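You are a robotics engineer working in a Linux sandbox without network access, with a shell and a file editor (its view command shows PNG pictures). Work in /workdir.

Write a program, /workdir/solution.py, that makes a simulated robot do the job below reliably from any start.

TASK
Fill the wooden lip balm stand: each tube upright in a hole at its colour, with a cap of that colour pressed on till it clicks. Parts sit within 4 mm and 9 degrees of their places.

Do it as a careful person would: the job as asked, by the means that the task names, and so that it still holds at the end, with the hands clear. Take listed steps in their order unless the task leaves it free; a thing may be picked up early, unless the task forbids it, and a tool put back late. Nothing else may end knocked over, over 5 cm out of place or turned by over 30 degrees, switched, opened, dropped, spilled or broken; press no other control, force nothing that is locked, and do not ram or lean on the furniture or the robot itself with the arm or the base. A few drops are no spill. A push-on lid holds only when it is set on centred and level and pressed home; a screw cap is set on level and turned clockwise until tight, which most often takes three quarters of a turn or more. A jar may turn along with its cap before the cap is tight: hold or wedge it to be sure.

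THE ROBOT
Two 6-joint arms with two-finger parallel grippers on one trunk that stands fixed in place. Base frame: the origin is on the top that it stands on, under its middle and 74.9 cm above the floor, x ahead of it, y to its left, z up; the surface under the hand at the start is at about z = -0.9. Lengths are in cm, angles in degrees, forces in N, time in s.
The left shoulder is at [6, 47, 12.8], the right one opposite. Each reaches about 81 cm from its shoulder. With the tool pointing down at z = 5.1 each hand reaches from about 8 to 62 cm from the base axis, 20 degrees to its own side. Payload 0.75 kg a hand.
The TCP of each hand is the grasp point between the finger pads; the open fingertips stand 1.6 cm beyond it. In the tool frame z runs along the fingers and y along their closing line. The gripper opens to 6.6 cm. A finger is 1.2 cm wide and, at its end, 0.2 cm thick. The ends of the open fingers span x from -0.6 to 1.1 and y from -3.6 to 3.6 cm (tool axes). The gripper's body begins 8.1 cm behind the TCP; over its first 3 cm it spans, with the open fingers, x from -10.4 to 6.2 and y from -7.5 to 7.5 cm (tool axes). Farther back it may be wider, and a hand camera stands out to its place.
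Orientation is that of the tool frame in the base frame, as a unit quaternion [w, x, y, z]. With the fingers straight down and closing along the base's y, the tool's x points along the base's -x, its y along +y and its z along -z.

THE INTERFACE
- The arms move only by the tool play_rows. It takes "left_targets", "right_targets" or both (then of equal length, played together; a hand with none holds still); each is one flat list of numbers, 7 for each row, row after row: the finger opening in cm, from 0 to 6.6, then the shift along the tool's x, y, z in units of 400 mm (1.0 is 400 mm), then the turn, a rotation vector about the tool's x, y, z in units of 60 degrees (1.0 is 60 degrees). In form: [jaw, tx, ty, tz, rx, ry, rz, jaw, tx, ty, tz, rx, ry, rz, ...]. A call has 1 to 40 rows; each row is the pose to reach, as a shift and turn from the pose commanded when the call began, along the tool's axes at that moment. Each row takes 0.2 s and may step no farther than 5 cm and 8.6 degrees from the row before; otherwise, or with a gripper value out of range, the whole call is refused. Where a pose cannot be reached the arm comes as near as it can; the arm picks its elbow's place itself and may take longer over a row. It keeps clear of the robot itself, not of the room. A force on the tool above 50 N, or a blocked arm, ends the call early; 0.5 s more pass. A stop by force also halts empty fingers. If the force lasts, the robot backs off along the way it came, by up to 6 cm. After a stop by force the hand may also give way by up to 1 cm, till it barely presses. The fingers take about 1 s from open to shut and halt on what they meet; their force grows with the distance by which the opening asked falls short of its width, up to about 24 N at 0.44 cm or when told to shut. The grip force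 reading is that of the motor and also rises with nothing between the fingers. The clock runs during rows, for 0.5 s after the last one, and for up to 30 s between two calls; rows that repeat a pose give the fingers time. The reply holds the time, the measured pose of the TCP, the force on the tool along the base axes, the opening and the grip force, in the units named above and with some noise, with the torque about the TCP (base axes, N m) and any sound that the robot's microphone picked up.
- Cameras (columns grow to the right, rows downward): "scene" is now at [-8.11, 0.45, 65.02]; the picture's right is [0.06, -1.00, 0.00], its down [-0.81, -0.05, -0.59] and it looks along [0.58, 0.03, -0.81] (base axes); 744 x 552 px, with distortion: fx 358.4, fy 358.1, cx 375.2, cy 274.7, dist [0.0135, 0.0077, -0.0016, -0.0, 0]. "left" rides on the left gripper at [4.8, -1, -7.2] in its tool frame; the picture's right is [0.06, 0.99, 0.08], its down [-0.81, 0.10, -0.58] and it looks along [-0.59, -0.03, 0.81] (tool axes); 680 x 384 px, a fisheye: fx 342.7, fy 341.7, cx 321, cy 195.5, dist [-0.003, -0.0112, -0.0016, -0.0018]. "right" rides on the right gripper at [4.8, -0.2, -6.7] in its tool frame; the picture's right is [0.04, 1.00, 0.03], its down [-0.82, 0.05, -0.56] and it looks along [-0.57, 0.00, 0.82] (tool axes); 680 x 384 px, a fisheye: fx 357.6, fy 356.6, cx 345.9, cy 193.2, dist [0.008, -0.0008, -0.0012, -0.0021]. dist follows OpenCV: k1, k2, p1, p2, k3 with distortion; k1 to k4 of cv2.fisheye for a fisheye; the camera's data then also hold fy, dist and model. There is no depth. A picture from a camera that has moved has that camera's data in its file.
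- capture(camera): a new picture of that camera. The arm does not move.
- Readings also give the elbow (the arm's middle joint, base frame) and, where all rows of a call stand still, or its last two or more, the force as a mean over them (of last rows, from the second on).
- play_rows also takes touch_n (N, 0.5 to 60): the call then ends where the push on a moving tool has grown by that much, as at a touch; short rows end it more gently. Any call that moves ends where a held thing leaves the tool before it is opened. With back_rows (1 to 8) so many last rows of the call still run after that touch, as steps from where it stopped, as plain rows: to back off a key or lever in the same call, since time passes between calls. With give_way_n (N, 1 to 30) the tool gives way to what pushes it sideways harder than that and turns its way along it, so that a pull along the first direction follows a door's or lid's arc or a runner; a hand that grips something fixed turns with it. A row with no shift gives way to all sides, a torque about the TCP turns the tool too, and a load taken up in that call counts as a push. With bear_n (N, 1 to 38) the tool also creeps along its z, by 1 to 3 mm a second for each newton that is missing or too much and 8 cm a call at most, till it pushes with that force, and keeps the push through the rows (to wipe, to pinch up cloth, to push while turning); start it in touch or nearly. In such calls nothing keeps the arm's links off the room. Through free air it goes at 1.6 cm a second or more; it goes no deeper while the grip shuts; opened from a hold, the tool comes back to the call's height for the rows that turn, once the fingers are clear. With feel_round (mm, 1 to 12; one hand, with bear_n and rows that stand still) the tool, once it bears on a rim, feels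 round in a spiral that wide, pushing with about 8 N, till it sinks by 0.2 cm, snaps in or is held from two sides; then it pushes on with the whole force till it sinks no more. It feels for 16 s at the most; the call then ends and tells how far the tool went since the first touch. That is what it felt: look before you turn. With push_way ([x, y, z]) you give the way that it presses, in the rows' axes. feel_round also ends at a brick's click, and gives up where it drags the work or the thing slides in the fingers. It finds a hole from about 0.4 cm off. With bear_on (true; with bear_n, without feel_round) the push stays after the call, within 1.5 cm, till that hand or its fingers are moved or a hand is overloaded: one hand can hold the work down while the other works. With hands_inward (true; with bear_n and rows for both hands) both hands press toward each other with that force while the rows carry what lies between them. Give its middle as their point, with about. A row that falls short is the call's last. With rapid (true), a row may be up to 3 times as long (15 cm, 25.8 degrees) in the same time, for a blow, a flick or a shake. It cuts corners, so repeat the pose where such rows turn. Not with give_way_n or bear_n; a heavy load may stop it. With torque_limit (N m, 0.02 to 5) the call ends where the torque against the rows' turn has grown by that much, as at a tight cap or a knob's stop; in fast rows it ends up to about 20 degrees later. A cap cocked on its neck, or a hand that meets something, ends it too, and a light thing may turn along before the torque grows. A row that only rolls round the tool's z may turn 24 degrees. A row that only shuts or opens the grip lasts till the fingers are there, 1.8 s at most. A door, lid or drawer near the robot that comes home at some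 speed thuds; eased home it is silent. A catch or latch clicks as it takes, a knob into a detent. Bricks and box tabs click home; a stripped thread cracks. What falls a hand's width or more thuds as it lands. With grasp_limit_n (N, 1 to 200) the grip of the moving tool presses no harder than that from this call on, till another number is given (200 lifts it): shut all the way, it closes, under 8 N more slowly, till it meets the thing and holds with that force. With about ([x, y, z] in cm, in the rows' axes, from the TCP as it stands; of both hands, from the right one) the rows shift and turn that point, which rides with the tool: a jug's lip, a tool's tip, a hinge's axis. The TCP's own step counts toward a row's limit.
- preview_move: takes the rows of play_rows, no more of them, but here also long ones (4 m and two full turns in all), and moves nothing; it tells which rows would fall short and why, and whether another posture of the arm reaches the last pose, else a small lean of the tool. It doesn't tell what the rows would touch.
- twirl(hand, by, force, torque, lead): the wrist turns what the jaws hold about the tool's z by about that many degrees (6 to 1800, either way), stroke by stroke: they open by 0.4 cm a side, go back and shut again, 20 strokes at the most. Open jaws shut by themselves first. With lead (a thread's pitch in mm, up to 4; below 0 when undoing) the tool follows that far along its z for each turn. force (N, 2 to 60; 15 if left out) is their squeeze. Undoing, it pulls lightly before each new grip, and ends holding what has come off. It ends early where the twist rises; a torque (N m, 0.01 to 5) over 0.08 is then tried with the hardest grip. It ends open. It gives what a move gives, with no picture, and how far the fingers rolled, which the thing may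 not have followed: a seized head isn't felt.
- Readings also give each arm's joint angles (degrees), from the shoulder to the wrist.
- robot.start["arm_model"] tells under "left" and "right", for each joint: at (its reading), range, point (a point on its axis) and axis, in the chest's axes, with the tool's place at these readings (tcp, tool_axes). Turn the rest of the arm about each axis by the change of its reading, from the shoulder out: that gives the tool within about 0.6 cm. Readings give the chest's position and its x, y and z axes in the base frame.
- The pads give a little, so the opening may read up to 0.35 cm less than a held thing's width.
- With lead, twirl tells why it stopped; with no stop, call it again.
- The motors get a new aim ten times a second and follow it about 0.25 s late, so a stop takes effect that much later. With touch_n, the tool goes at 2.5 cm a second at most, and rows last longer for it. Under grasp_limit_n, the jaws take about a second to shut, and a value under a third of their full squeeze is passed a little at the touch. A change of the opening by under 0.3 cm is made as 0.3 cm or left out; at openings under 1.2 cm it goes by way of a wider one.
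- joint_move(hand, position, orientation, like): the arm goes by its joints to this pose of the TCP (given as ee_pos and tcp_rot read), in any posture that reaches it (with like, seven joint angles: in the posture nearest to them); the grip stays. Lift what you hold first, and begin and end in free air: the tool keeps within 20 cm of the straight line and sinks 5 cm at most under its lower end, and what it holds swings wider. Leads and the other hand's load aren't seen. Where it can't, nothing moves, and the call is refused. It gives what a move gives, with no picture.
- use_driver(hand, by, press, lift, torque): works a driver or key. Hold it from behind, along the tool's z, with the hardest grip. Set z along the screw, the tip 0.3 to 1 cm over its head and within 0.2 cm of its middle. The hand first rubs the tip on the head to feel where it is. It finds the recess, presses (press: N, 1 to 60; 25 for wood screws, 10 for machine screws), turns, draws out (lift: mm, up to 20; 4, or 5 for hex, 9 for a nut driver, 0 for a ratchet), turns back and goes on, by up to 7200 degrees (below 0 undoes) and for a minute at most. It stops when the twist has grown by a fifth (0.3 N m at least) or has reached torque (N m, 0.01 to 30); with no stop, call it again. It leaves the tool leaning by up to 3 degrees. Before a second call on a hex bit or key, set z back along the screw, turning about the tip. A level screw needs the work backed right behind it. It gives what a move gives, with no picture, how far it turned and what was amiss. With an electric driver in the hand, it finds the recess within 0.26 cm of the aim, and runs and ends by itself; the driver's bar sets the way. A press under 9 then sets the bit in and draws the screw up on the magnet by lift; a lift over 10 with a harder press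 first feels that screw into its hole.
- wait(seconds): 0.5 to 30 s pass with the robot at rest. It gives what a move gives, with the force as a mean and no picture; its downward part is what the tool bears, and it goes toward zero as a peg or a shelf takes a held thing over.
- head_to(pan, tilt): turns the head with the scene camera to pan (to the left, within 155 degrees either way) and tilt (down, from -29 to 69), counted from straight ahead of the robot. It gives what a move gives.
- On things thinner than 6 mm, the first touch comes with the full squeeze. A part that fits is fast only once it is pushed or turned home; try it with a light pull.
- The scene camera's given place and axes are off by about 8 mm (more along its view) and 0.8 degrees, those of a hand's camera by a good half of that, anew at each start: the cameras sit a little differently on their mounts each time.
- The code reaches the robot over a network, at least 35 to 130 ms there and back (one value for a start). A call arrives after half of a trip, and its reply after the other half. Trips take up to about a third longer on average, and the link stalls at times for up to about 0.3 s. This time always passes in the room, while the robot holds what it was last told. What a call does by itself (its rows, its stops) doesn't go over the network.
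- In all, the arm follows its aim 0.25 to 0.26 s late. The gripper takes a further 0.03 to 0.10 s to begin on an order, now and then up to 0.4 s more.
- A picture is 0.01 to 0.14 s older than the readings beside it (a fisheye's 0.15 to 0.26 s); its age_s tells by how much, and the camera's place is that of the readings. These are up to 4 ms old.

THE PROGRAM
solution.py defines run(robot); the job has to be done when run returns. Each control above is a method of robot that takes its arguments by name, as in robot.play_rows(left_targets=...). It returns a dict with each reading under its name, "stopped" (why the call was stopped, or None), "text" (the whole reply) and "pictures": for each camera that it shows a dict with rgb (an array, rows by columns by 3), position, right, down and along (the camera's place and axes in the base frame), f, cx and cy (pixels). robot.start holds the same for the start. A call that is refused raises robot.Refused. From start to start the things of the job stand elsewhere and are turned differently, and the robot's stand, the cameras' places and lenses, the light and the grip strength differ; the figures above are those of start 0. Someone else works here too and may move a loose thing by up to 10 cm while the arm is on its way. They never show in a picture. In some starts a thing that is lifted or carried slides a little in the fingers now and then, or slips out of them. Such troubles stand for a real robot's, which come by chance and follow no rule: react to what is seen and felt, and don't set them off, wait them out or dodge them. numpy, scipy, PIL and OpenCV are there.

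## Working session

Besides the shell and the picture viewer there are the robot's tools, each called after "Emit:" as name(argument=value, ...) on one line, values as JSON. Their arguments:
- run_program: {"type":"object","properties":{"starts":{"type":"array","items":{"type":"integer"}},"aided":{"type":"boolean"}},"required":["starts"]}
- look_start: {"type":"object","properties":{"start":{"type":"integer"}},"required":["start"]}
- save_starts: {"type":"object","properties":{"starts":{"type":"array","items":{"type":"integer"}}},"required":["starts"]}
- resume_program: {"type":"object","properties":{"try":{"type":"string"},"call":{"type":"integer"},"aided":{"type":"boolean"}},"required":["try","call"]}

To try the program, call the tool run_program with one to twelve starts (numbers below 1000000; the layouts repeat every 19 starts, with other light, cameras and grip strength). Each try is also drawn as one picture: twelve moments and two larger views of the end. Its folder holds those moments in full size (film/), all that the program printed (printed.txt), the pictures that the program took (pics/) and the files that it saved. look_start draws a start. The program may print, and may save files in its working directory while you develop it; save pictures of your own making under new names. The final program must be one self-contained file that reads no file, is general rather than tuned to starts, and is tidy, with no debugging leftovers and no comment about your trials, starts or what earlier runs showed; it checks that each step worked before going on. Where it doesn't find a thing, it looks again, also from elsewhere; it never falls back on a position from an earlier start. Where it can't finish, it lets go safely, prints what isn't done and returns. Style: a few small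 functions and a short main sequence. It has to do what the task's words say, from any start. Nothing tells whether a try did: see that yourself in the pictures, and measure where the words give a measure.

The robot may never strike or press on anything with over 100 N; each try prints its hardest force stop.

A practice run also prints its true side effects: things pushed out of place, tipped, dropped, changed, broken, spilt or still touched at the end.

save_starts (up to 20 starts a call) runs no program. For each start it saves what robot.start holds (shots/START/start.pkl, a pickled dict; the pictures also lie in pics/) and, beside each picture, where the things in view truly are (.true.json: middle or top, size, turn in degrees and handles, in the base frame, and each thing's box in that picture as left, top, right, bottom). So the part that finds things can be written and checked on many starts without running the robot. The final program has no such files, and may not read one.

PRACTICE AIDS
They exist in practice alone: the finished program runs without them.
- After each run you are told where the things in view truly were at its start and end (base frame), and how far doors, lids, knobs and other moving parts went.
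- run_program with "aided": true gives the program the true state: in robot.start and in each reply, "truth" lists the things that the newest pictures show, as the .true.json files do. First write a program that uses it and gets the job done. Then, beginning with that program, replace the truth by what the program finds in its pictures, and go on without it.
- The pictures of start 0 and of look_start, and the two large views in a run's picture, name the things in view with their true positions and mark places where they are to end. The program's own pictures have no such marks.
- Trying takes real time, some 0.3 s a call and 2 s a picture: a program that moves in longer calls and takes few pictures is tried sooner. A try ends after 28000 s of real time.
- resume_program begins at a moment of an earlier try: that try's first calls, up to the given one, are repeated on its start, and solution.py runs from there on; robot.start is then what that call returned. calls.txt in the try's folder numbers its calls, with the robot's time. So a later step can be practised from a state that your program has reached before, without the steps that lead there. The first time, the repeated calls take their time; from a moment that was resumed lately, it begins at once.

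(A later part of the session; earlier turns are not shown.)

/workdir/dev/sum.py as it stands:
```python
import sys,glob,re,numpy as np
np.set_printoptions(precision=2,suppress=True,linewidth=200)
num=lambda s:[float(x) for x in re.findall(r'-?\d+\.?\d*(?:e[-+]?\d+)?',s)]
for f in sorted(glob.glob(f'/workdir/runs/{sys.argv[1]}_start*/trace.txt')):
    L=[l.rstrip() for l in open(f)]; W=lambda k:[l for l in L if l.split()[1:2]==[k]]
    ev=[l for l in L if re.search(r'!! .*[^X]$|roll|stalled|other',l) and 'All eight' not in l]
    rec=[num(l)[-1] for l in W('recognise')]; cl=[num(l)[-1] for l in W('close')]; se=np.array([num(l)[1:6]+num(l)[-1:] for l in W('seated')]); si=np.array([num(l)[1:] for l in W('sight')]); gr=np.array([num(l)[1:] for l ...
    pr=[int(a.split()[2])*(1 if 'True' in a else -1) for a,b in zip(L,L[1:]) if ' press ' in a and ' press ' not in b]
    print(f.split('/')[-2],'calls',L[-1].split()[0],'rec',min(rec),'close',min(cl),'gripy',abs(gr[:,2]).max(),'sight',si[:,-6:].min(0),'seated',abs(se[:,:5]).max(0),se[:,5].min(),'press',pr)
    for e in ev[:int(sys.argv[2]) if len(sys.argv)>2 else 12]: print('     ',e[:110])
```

Emit:
run_program(starts=[120,231,195,213,152,211,178,134])

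```text
start 120: the program ran to its end; ended at 1586 s after 1015 calls; force stops 0; side effects: none; picture: runs/021_start120/film.png
truly, at the start (base frame, cm): mango balm tube middle [21.8, 26.0, 4.4], turned -107.0 degrees; mango balm tube middle [21.5, 31.0, 4.4], turned 96.0 degrees; rose balm tube middle [27.8, 26.3, 4.4], turned -74.0 degrees; rose balm tube middle [27.5, 31.3, 4.4], turned 7.0 degrees; violet balm tube middle [22.1, 21.0, 4.4], turned 140.0 degrees; violet balm tube middle [28.3, 16.4, 4.4], turned 2.0 degrees; lime balm tube middle [22.4, 16.0, 4.4], turned -152.0 degrees; lime balm tube middle [28.1, 21.4, 4.4], turned 18.0 degrees; balm cap middle [21.1, -17.8, 1.7], turned -31.0 degrees; balm cap middle [22.2, -30.7, 1.7], turned 174.0 degrees; balm cap middle [26.4, -25.0, 1.7], turned -177.0 degrees; balm cap middle [33.9, -20.4, 1.7], turned -125.0 degrees; balm cap middle [29.9, -15.8, 1.7], turned 150.0 degrees; balm cap middle [30.3, -35.0, 1.7], turned 176.0 degrees; balm cap middle [29.3, -31.0, 1.7], turned 40.0 degrees; balm cap middle [29.4, -22.3, 1.7], turned -71.0 degrees
truly, at the end (base frame, cm): mango balm tube middle [28.9, 5.0, 5.2], turned -46.0 degrees; mango balm tube middle [24.0, 4.8, 5.2], turned 165.0 degrees; rose balm tube middle [29.1, 0.2, 5.2], turned -50.0 degrees; rose balm tube middle [24.5, 0.0, 5.2], turned 54.0 degrees; violet balm tube middle [29.4, -4.5, 5.2], turned 178.0 degrees; violet balm tube middle [24.7, -4.9, 5.2], turned 33.0 degrees; lime balm tube middle [29.7, -9.3, 5.2], turned 147.0 degrees; lime balm tube middle [25.0, -9.6, 5.2], turned -61.0 degrees; balm cap middle [28.9, 5.0, 8.1], turned -86.0 degrees; balm cap middle [24.0, 4.8, 8.1], turned 104.0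 degrees; balm cap middle [29.1, 0.2, 8.1], turned -111.0 degrees; balm cap middle [24.5, 0.0, 8.1], turned -59.0 degrees; balm cap middle [29.4, -4.5, 8.1], turned 103.0 degrees; balm cap middle [24.7, -4.9, 8.1], turned 134.0 degrees; balm cap middle [25.0, -9.6, 8.1], turned 134.0 degrees; balm cap middle [29.7, -9.3, 8.1], turned -9.0 degrees
All eight tubes are in the stand and capped.

start 231: the program ran to its end; ended at 1602 s after 1027 calls; force stops 0; side effects: none; picture: runs/021_start231/film.png
truly, at the start (base frame, cm): rose balm tube middle [34.5, 31.1, 3.9], turned 121.0 degrees; rose balm tube middle [28.7, 26.4, 3.9], turned -56.0 degrees; violet balm tube middle [28.8, 36.1, 3.9], turned -78.0 degrees; violet balm tube middle [28.6, 21.6, 3.9], turned 34.0 degrees; lime balm tube middle [34.4, 21.5, 3.9], turned 33.0 degrees; lime balm tube middle [34.6, 36.0, 3.9], turned 12.0 degrees; mango balm tube middle [34.4, 26.3, 3.9], turned -172.0 degrees; mango balm tube middle [28.7, 31.2, 3.9], turned -91.0 degrees; balm cap middle [22.8, -11.7, 1.3], turned -125.0 degrees; balm cap middle [31.1, -25.1, 1.3], turned -102.0 degrees; balm cap middle [22.2, -20.9, 1.3], turned -53.0 degrees; balm cap middle [20.9, -17.7, 1.3], turned -174.0 degrees; balm cap middle [31.2, -28.2, 1.3], turned -170.0 degrees; balm cap middle [34.0, -19.3, 1.3], turned 141.0 degrees; balm cap middle [22.6, -34.2, 1.3], turned 144.0 degrees; balm cap middle [38.7, -13.9, 1.3], turned 50.0 degrees
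truly, at the end (base frame, cm): rose balm tube middle [29.5, 10.8, 4.7], turned 150.0 degrees; rose balm tube middle [34.1, 10.8, 4.7], turned -31.0 degrees; violet balm tube middle [34.0, 6.1, 4.7], turned -55.0 degrees; violet balm tube middle [29.5, 6.1, 4.7], turned -31.0 degrees; lime balm tube middle [34.0, 1.4, 4.7], turned 44.0 degrees; lime balm tube middle [29.3, 1.6, 4.7], turned 26.0 degrees; mango balm tube middle [29.3, -3.0, 4.7], turned -151.0 degrees; mango balm tube middle [33.9, -3.1, 4.7], turned -49.0 degrees; balm cap middle [34.1, 10.8, 7.4], turned -153.0 degrees; balm cap middle [29.5, 10.8, 7.4], turned -138.0 degrees; balm cap middle [29.5, 6.1, 7.4], turned -108.0 degrees; balm cap middle [34.0, 6.1, 7.4], turned -129.0 degrees; balm cap middle [34.0, 1.4, 7.4], turned 162.0 degrees; balm cap middle [29.3, 1.6, 7.4], turned -155.0 degrees; balm cap middle [33.9, -3.1, 7.4], turned 73.0 degrees; balm cap middle [29.3, -3.0, 7.4], turned 24.0 degrees
All eight tubes are in the stand and capped.

start 195: the program ran to its end; ended at 1661 s after 1064 calls; force stops 0; side effects: none; picture: runs/021_start195/film.png
truly, at the start (base frame, cm): rose balm tube middle [36.4, 23.1, 4.2], turned 157.0 degrees; rose balm tube middle [30.9, 28.5, 4.2], turned 134.0 degrees; violet balm tube middle [36.0, 18.2, 4.2], turned 34.0 degrees; violet balm tube middle [30.5, 23.6, 4.2], turned -128.0 degrees; lime balm tube middle [36.8, 28.0, 4.2], turned 94.0 degrees; lime balm tube middle [37.2, 32.9, 4.2], turned 175.0 degrees; mango balm tube middle [31.3, 33.4, 4.2], turned -12.0 degrees; mango balm tube middle [30.1, 18.6, 4.2], turned -153.0 degrees; balm cap middle [21.6, -11.3, 1.5], turned -66.0 degrees; balm cap middle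 [33.5, -23.3, 1.5], turned -147.0 degrees; balm cap middle [25.2, -29.3, 1.5], turned -79.0 degrees; balm cap middle [28.3, -37.9, 1.5], turned -68.0 degrees; balm cap middle [31.0, -25.2, 1.5], turned 92.0 degrees; balm cap middle [17.0, -21.9, 0.6], turned 131.0 degrees; balm cap middle [16.0, -30.4, 0.6], turned 149.0 degrees; balm cap middle [32.6, -18.0, 1.5], turned -93.0 degrees
truly, at the end (base frame, cm): rose balm tube middle [30.3, 7.5, 5.0], turned 176.0 degrees; rose balm tube middle [34.9, 7.0, 5.0], turned 150.0 degrees; violet balm tube middle [29.9, 2.7, 5.0], turned 60.0 degrees; violet balm tube middle [34.5, 2.3, 5.0], turned -114.0 degrees; lime balm tube middle [34.2, -2.3, 5.0], turned -3.0 degrees; lime balm tube middle [29.4, -2.1, 5.0], turned -169.0 degrees; mango balm tube middle [29.2, -6.7, 5.0], turned -1.0 degrees; mango balm tube middle [33.8, -7.1, 5.0], turned -134.0 degrees; balm cap middle [34.9, 7.0, 7.9], turned -18.0 degrees; balm cap middle [30.3, 7.5, 7.9], turned -103.0 degrees; balm cap middle [34.5, 2.3, 7.9], turned 2.0 degrees; balm cap middle [29.9, 2.7, 7.9], turned 49.0 degrees; balm cap middle [29.4, -2.1, 7.9], turned 56.0 degrees; balm cap middle [34.2, -2.3, 7.9], turned -157.0 degrees; balm cap middle [33.8, -7.1, 7.9], turned 44.0 degrees; balm cap middle [29.2, -6.7, 7.9], turned -135.0 degrees
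All eight tubes are in the stand and capped.

start 213: the program ran to its end; ended at 1567 s after 978 calls; force stops 0; side effects: none; picture: runs/021_start213/film.png
truly, at the start (base frame, cm): mango balm tube middle [32.7, 14.0, 3.6], turned 38.0 degrees; mango balm tube middle [32.6, 28.7, 3.6], turned 119.0 degrees; violet balm tube middle [32.7, 18.9, 3.6], turned 121.0 degrees; violet balm tube middle [32.6, 23.8, 3.6], turned -151.0 degrees; rose balm tube middle [26.9, 14.0, 3.6], turned -119.0 degrees; rose balm tube middle [26.8, 18.9, 3.6], turned 83.0 degrees; lime balm tube middle [26.7, 28.6, 3.6], turned 80.0 degrees; lime balm tube middle [26.7, 23.7, 3.6], turned -143.0 degrees; balm cap middle [33.9, -28.9, 0.9], turned -14.0 degrees; balm cap middle [25.0, -16.8, 0.9], turned 131.0 degrees; balm cap middle [36.0, -20.3, 0.9], turned 157.0 degrees; balm cap middle [31.0, -35.1, 0.9], turned -22.0 degrees; balm cap middle [26.0, -34.2, 0.9], turned -44.0 degrees; balm cap middle [31.2, -39.7, 0.9], turned -54.0 degrees; balm cap middle [24.6, -27.3, 0.9], turned 176.0 degrees; balm cap middle [40.4, -24.3, 0.9], turned -37.0 degrees
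truly, at the end (base frame, cm): mango balm tube middle [32.9, 2.9, 4.4], turned 54.0 degrees; mango balm tube middle [28.1, 2.9, 4.4], turned 149.0 degrees; violet balm tube middle [28.2, -1.8, 4.4], turned 152.0 degrees; violet balm tube middle [32.9, -1.7, 4.4], turned 130.0 degrees; rose balm tube middle [32.9, -6.4, 4.4], turned -176.0 degrees; rose balm tube middle [28.2, -6.5, 4.4], turned 35.0 degrees; lime balm tube middle [28.3, -11.2, 4.4], turned 135.0 degrees; lime balm tube middle [33.0, -11.1, 4.4], turned 151.0 degrees; balm cap middle [28.1, 2.9, 7.2], turned 69.0 degrees; balm cap middle [32.9, 2.9, 7.2], turned 85.0 degrees; balm cap middle [32.9, -1.7, 7.2], turned 126.0 degrees; balm cap middle [28.2, -1.8, 7.2], turned -57.0 degrees; balm cap middle [32.9, -6.4, 7.2], turned -106.0 degrees; balm cap middle [28.2, -6.5, 7.2], turned 62.0 degrees; balm cap middle [33.0, -11.1, 7.2], turned 121.0 degrees; balm cap middle [28.3, -11.2, 7.2], turned 42.0 degrees
All eight tubes are in the stand and capped.

start 152: the program ran to its end; ended at 1610 s after 1024 calls; force stops 0; side effects: none; picture: runs/021_start152/film.png
truly, at the start (base frame, cm): rose balm tube middle [28.1, 17.1, 3.5], turned 14.0 degrees; rose balm tube middle [32.7, 27.3, 3.5], turned 150.0 degrees; violet balm tube middle [27.5, 21.8, 3.5], turned 28.0 degrees; violet balm tube middle [26.9, 26.6, 3.5], turned 140.0 degrees; lime balm tube middle [33.8, 17.7, 3.5], turned 111.0 degrees; lime balm tube middle [33.2, 22.5, 3.5], turned -63.0 degrees; mango balm tube middle [26.4, 31.4, 3.5], turned -19.0 degrees; mango balm tube middle [32.1, 32.1, 3.5], turned 175.0 degrees; balm cap middle [42.5, -11.2, 0.9], turned 94.0 degrees; balm cap middle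 [27.8, -20.5, 0.9], turned -136.0 degrees; balm cap middle [39.8, -24.9, 0.9], turned 77.0 degrees; balm cap middle [39.2, -18.3, 0.9], turned -162.0 degrees; balm cap middle [37.9, -33.8, 0.9], turned 51.0 degrees; balm cap middle [41.0, -29.2, 0.9], turned 141.0 degrees; balm cap middle [34.3, -25.7, 0.9], turned -36.0 degrees; balm cap middle [26.0, -11.7, 0.9], turned -66.0 degrees
truly, at the end (base frame, cm): rose balm tube middle [35.0, 7.0, 4.3], turned 25.0 degrees; rose balm tube middle [30.4, 6.4, 4.3], turned 167.0 degrees; violet balm tube middle [30.9, 1.9, 4.3], turned 60.0 degrees; violet balm tube middle [35.6, 2.4, 4.3], turned 172.0 degrees; lime balm tube middle [31.5, -2.7, 4.3], turned 142.0 degrees; lime balm tube middle [36.1, -2.1, 4.3], turned -127.0 degrees; mango balm tube middle [32.1, -7.2, 4.3], turned -112.0 degrees; mango balm tube middle [36.5, -6.8, 4.3], turned -159.0 degrees; balm cap middle [30.4, 6.4, 7.1], turned 63.0 degrees; balm cap middle [35.0, 7.0, 7.1], turned -173.0 degrees; balm cap middle [30.9, 1.9, 7.1], turned 53.0 degrees; balm cap middle [35.6, 2.4, 7.1], turned 167.0 degrees; balm cap middle [31.5, -2.7, 7.1], turned 37.0 degrees; balm cap middle [36.1, -2.1, 7.1], turned -137.0 degrees; balm cap middle [36.5, -6.8, 7.1], turned 47.0 degrees; balm cap middle [32.1, -7.2, 7.1], turned -11.0 degrees
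All eight tubes are in the stand and capped.

start 211: the program ran to its end; ended at 1678 s after 1061 calls; force stops 0; side effects: none; picture: runs/021_start211/film.png
truly, at the start (base frame, cm): mango balm tube middle [30.5, 18.0, 3.7], turned -10.0 degrees; mango balm tube middle [30.0, 22.6, 3.7], turned -178.0 degrees; lime balm tube middle [24.0, 26.6, 3.7], turned 83.0 degrees; lime balm tube middle [29.5, 27.2, 3.7], turned 71.0 degrees; rose balm tube middle [31.0, 13.4, 3.7], turned -49.0 degrees; rose balm tube middle [25.5, 12.8, 3.7], turned 143.0 degrees; violet balm tube middle [25.0, 17.4, 3.7], turned -149.0 degrees; violet balm tube middle [24.5, 22.0, 3.7], turned -113.0 degrees; balm cap middle [31.9, -32.7, 1.2], turned -67.0 degrees; balm cap middle [35.2, -40.4, 1.2], turned -122.0 degrees; balm cap middle [29.6, -23.5, 1.2], turned 134.0 degrees; balm cap middle [39.0, -13.6, 1.2], turned -89.0 degrees; balm cap middle [24.0, -15.0, 1.2], turned -48.0 degrees; balm cap middle [33.9, -26.9, 1.2], turned -142.0 degrees; balm cap middle [24.8, -40.5, 1.2], turned 141.0 degrees; balm cap middle [36.9, -22.6, 1.2], turned 103.0 degrees
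truly, at the end (base frame, cm): mango balm tube middle [32.1, 3.1, 4.5], turned 7.0 degrees; mango balm tube middle [27.6, 2.6, 4.5], turned -152.0 degrees; lime balm tube middle [32.6, -1.5, 4.5], turned 141.0 degrees; lime balm tube middle [28.1, -1.9, 4.5], turned -6.0 degrees; rose balm tube middle [32.9, -5.8, 4.5], turned -6.0 degrees; rose balm tube middle [28.6, -6.2, 4.5], turned 88.0 degrees; violet balm tube middle [29.1, -10.7, 4.5], turned 151.0 degrees; violet balm tube middle [33.5, -10.2, 4.5], turned -177.0 degrees; balm cap middle [27.6, 2.6, 7.1], turned 23.0 degrees; balm cap middle [32.1, 3.1, 7.1], turned -17.0 degrees; balm cap middle [28.1, -1.9, 7.1], turned 93.0 degrees; balm cap middle [32.6, -1.5, 7.1], turned -162.0 degrees; balm cap middle [28.6, -6.2, 7.1], turned 11.0 degrees; balm cap middle [32.9, -5.8, 7.1], turned -167.0 degrees; balm cap middle [33.5, -10.2, 7.1], turned 64.0 degrees; balm cap middle [29.1, -10.7, 7.1], turned 72.0 degrees
All eight tubes are in the stand and capped.

start 178: the program ran to its end; ended at 1575 s after 1009 calls; force stops 0; side effects: none; picture: runs/021_start178/film.png
truly, at the start (base frame, cm): mango balm tube middle [28.5, 15.0, 3.9], turned -13.0 degrees; mango balm tube middle [34.5, 15.3, 3.9], turned 177.0 degrees; lime balm tube middle [28.0, 25.0, 3.9], turned 71.0 degrees; lime balm tube middle [27.8, 29.9, 3.9], turned -152.0 degrees; rose balm tube middle [33.8, 30.2, 3.9], turned -133.0 degrees; rose balm tube middle [28.3, 20.0, 3.9], turned 159.0 degrees; violet balm tube middle [34.3, 20.3, 3.9], turned 164.0 degrees; violet balm tube middle [34.0, 25.3, 3.9], turned 107.0 degrees; balm cap middle [36.3, -20.1, 1.2], turned -127.0 degrees; balm cap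 middle [25.0, -30.2, 1.2], turned -60.0 degrees; balm cap middle [35.4, -29.9, 1.2], turned -126.0 degrees; balm cap middle [32.0, -40.9, 1.2], turned -66.0 degrees; balm cap middle [37.3, -24.2, 1.2], turned -31.0 degrees; balm cap middle [32.4, -32.3, 1.2], turned 108.0 degrees; balm cap middle [28.1, -25.3, 1.2], turned -14.0 degrees; balm cap middle [30.1, -19.0, 1.2], turned -81.0 degrees
truly, at the end (base frame, cm): mango balm tube middle [35.0, 4.0, 4.7], turned 3.0 degrees; mango balm tube middle [30.2, 3.7, 4.7], turned -155.0 degrees; lime balm tube middle [35.2, -0.7, 4.7], turned 108.0 degrees; lime balm tube middle [30.5, -1.0, 4.7], turned -106.0 degrees; rose balm tube middle [30.8, -5.8, 4.7], turned -109.0 degrees; rose balm tube middle [35.4, -5.6, 4.7], turned 96.0 degrees; violet balm tube middle [35.8, -10.3, 4.7], turned -167.0 degrees; violet balm tube middle [31.0, -10.6, 4.7], turned 134.0 degrees; balm cap middle [30.2, 3.7, 7.6], turned -165.0 degrees; balm cap middle [35.0, 4.0, 7.6], turned 30.0 degrees; balm cap middle [30.5, -1.0, 7.6], turned -141.0 degrees; balm cap middle [35.2, -0.7, 7.6], turned -92.0 degrees; balm cap middle [30.8, -5.8, 7.6], turned 40.0 degrees; balm cap middle [35.4, -5.6, 7.6], turned 79.0 degrees; balm cap middle [35.8, -10.3, 7.6], turned -54.0 degrees; balm cap middle [31.0, -10.6, 7.6], turned -122.0 degrees
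cap 3: the part is gone
All eight tubes are in the stand and capped.

start 134: the program ran to its end; ended at 1518 s after 1001 calls; force stops 0; side effects: none; picture: runs/021_start134/film.png
truly, at the start (base frame, cm): rose balm tube middle [30.6, 27.5, 3.6], turned -160.0 degrees; rose balm tube middle [36.3, 27.2, 3.6], turned -43.0 degrees; violet balm tube middle [36.0, 22.4, 3.6], turned -123.0 degrees; violet balm tube middle [30.3, 22.8, 3.6], turned -73.0 degrees; lime balm tube middle [35.8, 17.6, 3.6], turned -49.0 degrees; lime balm tube middle [35.5, 12.9, 3.6], turned 114.0 degrees; mango balm tube middle [30.0, 18.0, 3.6], turned -75.0 degrees; mango balm tube middle [29.7, 13.2, 3.6], turned 20.0 degrees; balm cap middle [31.1, -33.8, 1.0], turned -19.0 degrees; balm cap middle [31.7, -37.0, 1.0], turned -120.0 degrees; balm cap middle [28.0, -27.2, 1.0], turned 36.0 degrees; balm cap middle [25.0, -36.6, 1.0], turned 137.0 degrees; balm cap middle [25.1, -16.3, 1.0], turned 120.0 degrees; balm cap middle [35.1, -25.5, 1.0], turned 163.0 degrees; balm cap middle [24.7, -23.3, 1.0], turned -66.0 degrees; balm cap middle [37.9, -20.5, 1.0], turned 118.0 degrees
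truly, at the end (base frame, cm): rose balm tube middle [30.0, 2.3, 4.4], turned -118.0 degrees; rose balm tube middle [34.6, 2.0, 4.4], turned -38.0 degrees; violet balm tube middle [29.7, -2.3, 4.4], turned -93.0 degrees; violet balm tube middle [34.4, -2.6, 4.4], turned -48.0 degrees; lime balm tube middle [34.2, -7.2, 4.4], turned -25.0 degrees; lime balm tube middle [29.5, -6.9, 4.4], turned 59.0 degrees; mango balm tube middle [33.9, -11.8, 4.4], turned -143.0 degrees; mango balm tube middle [29.2, -11.5, 4.4], turned 8.0 degrees; balm cap middle [30.0, 2.3, 7.1], turned -65.0 degrees; balm cap middle [34.6, 2.0, 7.1], turned -5.0 degrees; balm cap middle [34.4, -2.6, 7.1], turned 122.0 degrees; balm cap middle [29.7, -2.3, 7.1], turned 50.0 degrees; balm cap middle [34.2, -7.2, 7.1], turned 152.0 degrees; balm cap middle [29.5, -6.9, 7.1], turned 129.0 degrees; balm cap middle [33.9, -11.8, 7.1], turned 10.0 degrees; balm cap middle [29.2, -11.5, 7.1], turned 83.0 degrees
All eight tubes are in the stand and capped.
```

```bash
cd /workdir && cp -r src dev/src_v6 && python3 dev/sum.py 021 8
```

```text
021_start120 calls 1015 rec 0.7 close 0.62 gripy 0.21 sight [0.48 0.34 0.   0.47 0.79 0.26] seated [0.13 0.16 0.07 0.61 0.66] 0.83 press [14, 14, 30, 18, 18, 14, 22, 18]
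      249 stalled [ 0.07 -0.09 -0.13] [-1.6  3.3  5.4]
021_start134 calls 1001 rec 0.74 close 0.68 gripy 0.14 sight [0.42 0.42 0.   0.25 0.74 0.32] seated [0.1  0.11 0.1  0.56 0.43] 0.83 press [26, 22, 18, 26, 22, 30, 30, 26]
021_start152 calls 1024 rec 0.74 close 0.58 gripy 0.24 sight [0.44 0.26 0.2  0.57 0.77 0.35] seated [0.14 0.13 0.06 0.5  0.55] 0.83 press [10, 18, 14, 14, 14, 14, 18, 10]
      207 stalled [-0.05 -0.08 -0.09] [-0.8  0.9  3.6]
021_start178 calls 1009 rec 0.72 close 0.72 gripy 0.22 sight [0.4  0.3  0.37 0.33 0.69 0.38] seated [0.1  0.09 0.08 0.71 0.77] 0.77 press [22, 26, 26, 26, 30, 30, 14, 26]
      656 !! cap 3: the part is gone
      745 other 31 32
      745 other 31 31
      745 other 31 29
021_start195 calls 1064 rec 0.72 close 0.65 gripy 0.16 sight [0.48 0.2  0.03 0.5  0.55 0.25] seated [0.14 0.11 0.08 0.35 0.59] 0.77 press [10, 18, 10, 14, 14, 10, 10, 10]
      253 stalled [-0.   -0.16 -0.  ] [-1.   1.3  4.5]
      830 other 11 18
      830 other 11 8
      830 other 11 16
      1038 stalled [ 0.07  0.09 -0.33] [-0.9 -2.2  4.4]
021_start211 calls 1061 rec 0.75 close 0.73 gripy 0.23 sight [0.4  0.36 0.27 0.5  0.73 0.35] seated [0.11 0.11 0.06 0.88 0.46] 0.72 press [26, 26, 26, 34, 30, 30, 26, 30]
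021_start213 calls 978 rec 0.74 close 0.64 gripy 0.24 sight [0.44 0.38 0.17 0.41 0.76 0.4 ] seated [0.15 0.1  0.09 0.59 0.47] 0.77 press [22, 18, 22, 14, 14, 18, 18, 18]
021_start231 calls 1027 rec 0.69 close 0.64 gripy 0.19 sight [0.36 0.36 0.32 0.47 0.72 0.37] seated [0.11 0.13 0.07 0.61 0.7 ] 0.82 press [26, 22, 14, 30, 26, 30, 22, 14]
```

View /workdir/runs/021_start213/film.png

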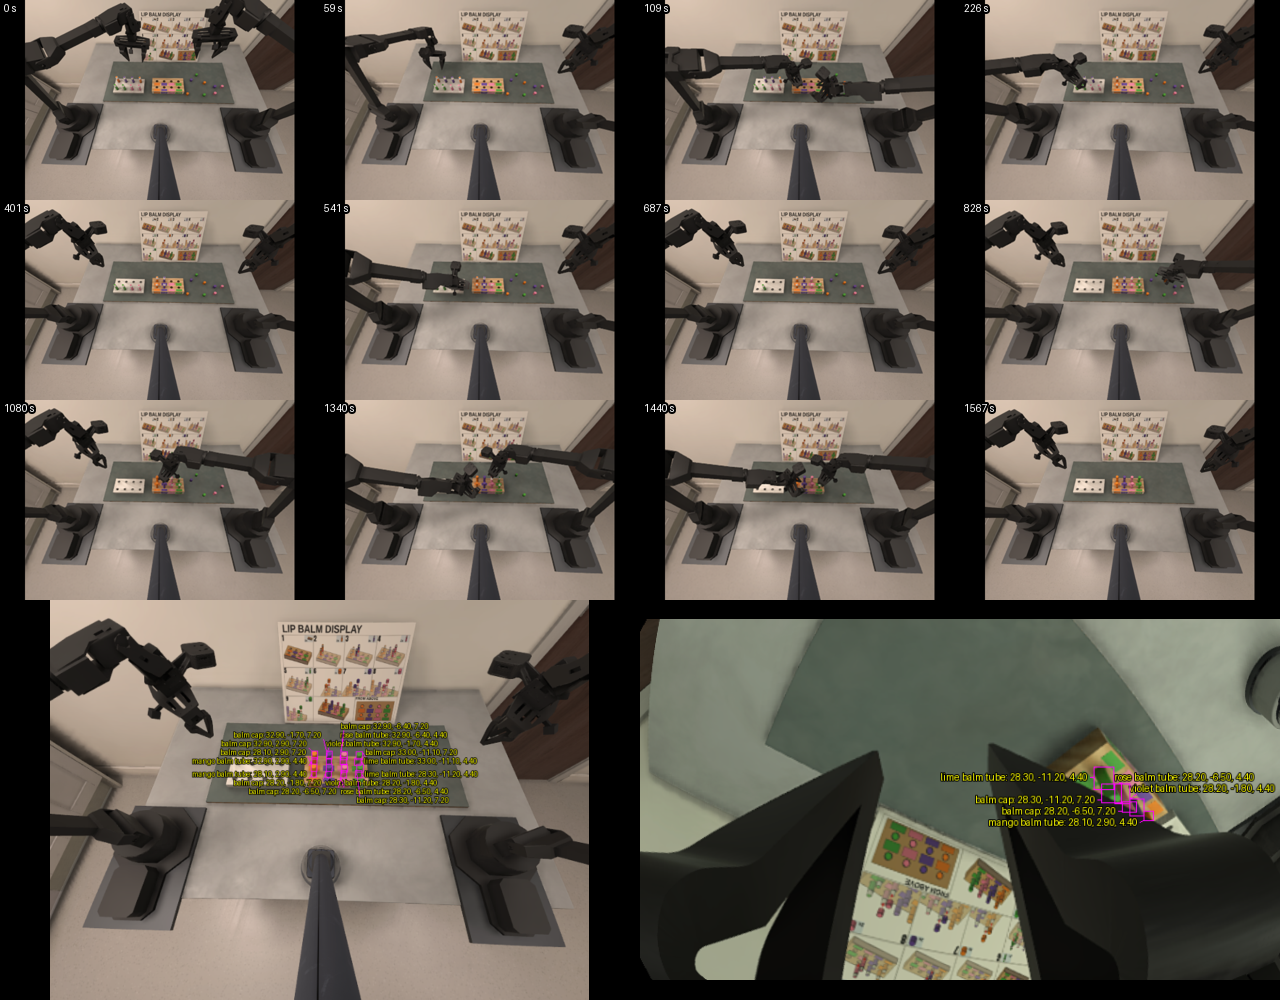

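```bash
cd /workdir && cat src/*.py | grep -v '^\s*TRACE(' | awk '{ if (length($0)>120) c++; if (length($0)>130) d++ } END {print NR, c, d}'; grep -n '.\{121,\}' src/*.py | grep -v 'TRACE(' | cut -d: -f1,2 | tr '\n' ' '
```

```text
1406 46 6
src/b_view.py:56 src/b_view.py:57 src/b_view.py:134 src/c_stand.py:13 src/d_hand.py:36 src/d_hand.py:46 src/d_hand.py:103 src/d_hand.py:144 src/d_hand.py:163 src/d_hand.py:212 src/e_parts.py:22 src/e_parts.py:42 src/e_parts.py:62 src/e_parts.py:66 src/e_parts.py:79 src/e_parts.py:93 src/f_find.py:30 src/f_find.py:31 src/f_find.py:53 src/f_find.py:75 src/f_find.py:122 src/g_plan.py:9 src/g_plan.py:20 src/g_plan.py:30 src/g_plan.py:47 src/g_plan.py:63 src/g_plan.py:64 src/g_plan.py:82 src/g_plan.py:87 src/g_plan.py:88 src/g_plan.py:94 src/g_plan.py:135 src/g_plan.py:141 src/g_plan.py:144 src/h_job.py:42 src/h_job.py:69 src/h_job.py:104 src/h_job.py:110 src/h_job.py:131 src/h_job.py:164 src/h_job.py:225 src/h_job.py:268 src/h_job.py:279 src/h_job.py:295 src/h_job.py:330 src/h_job.py:393 
```

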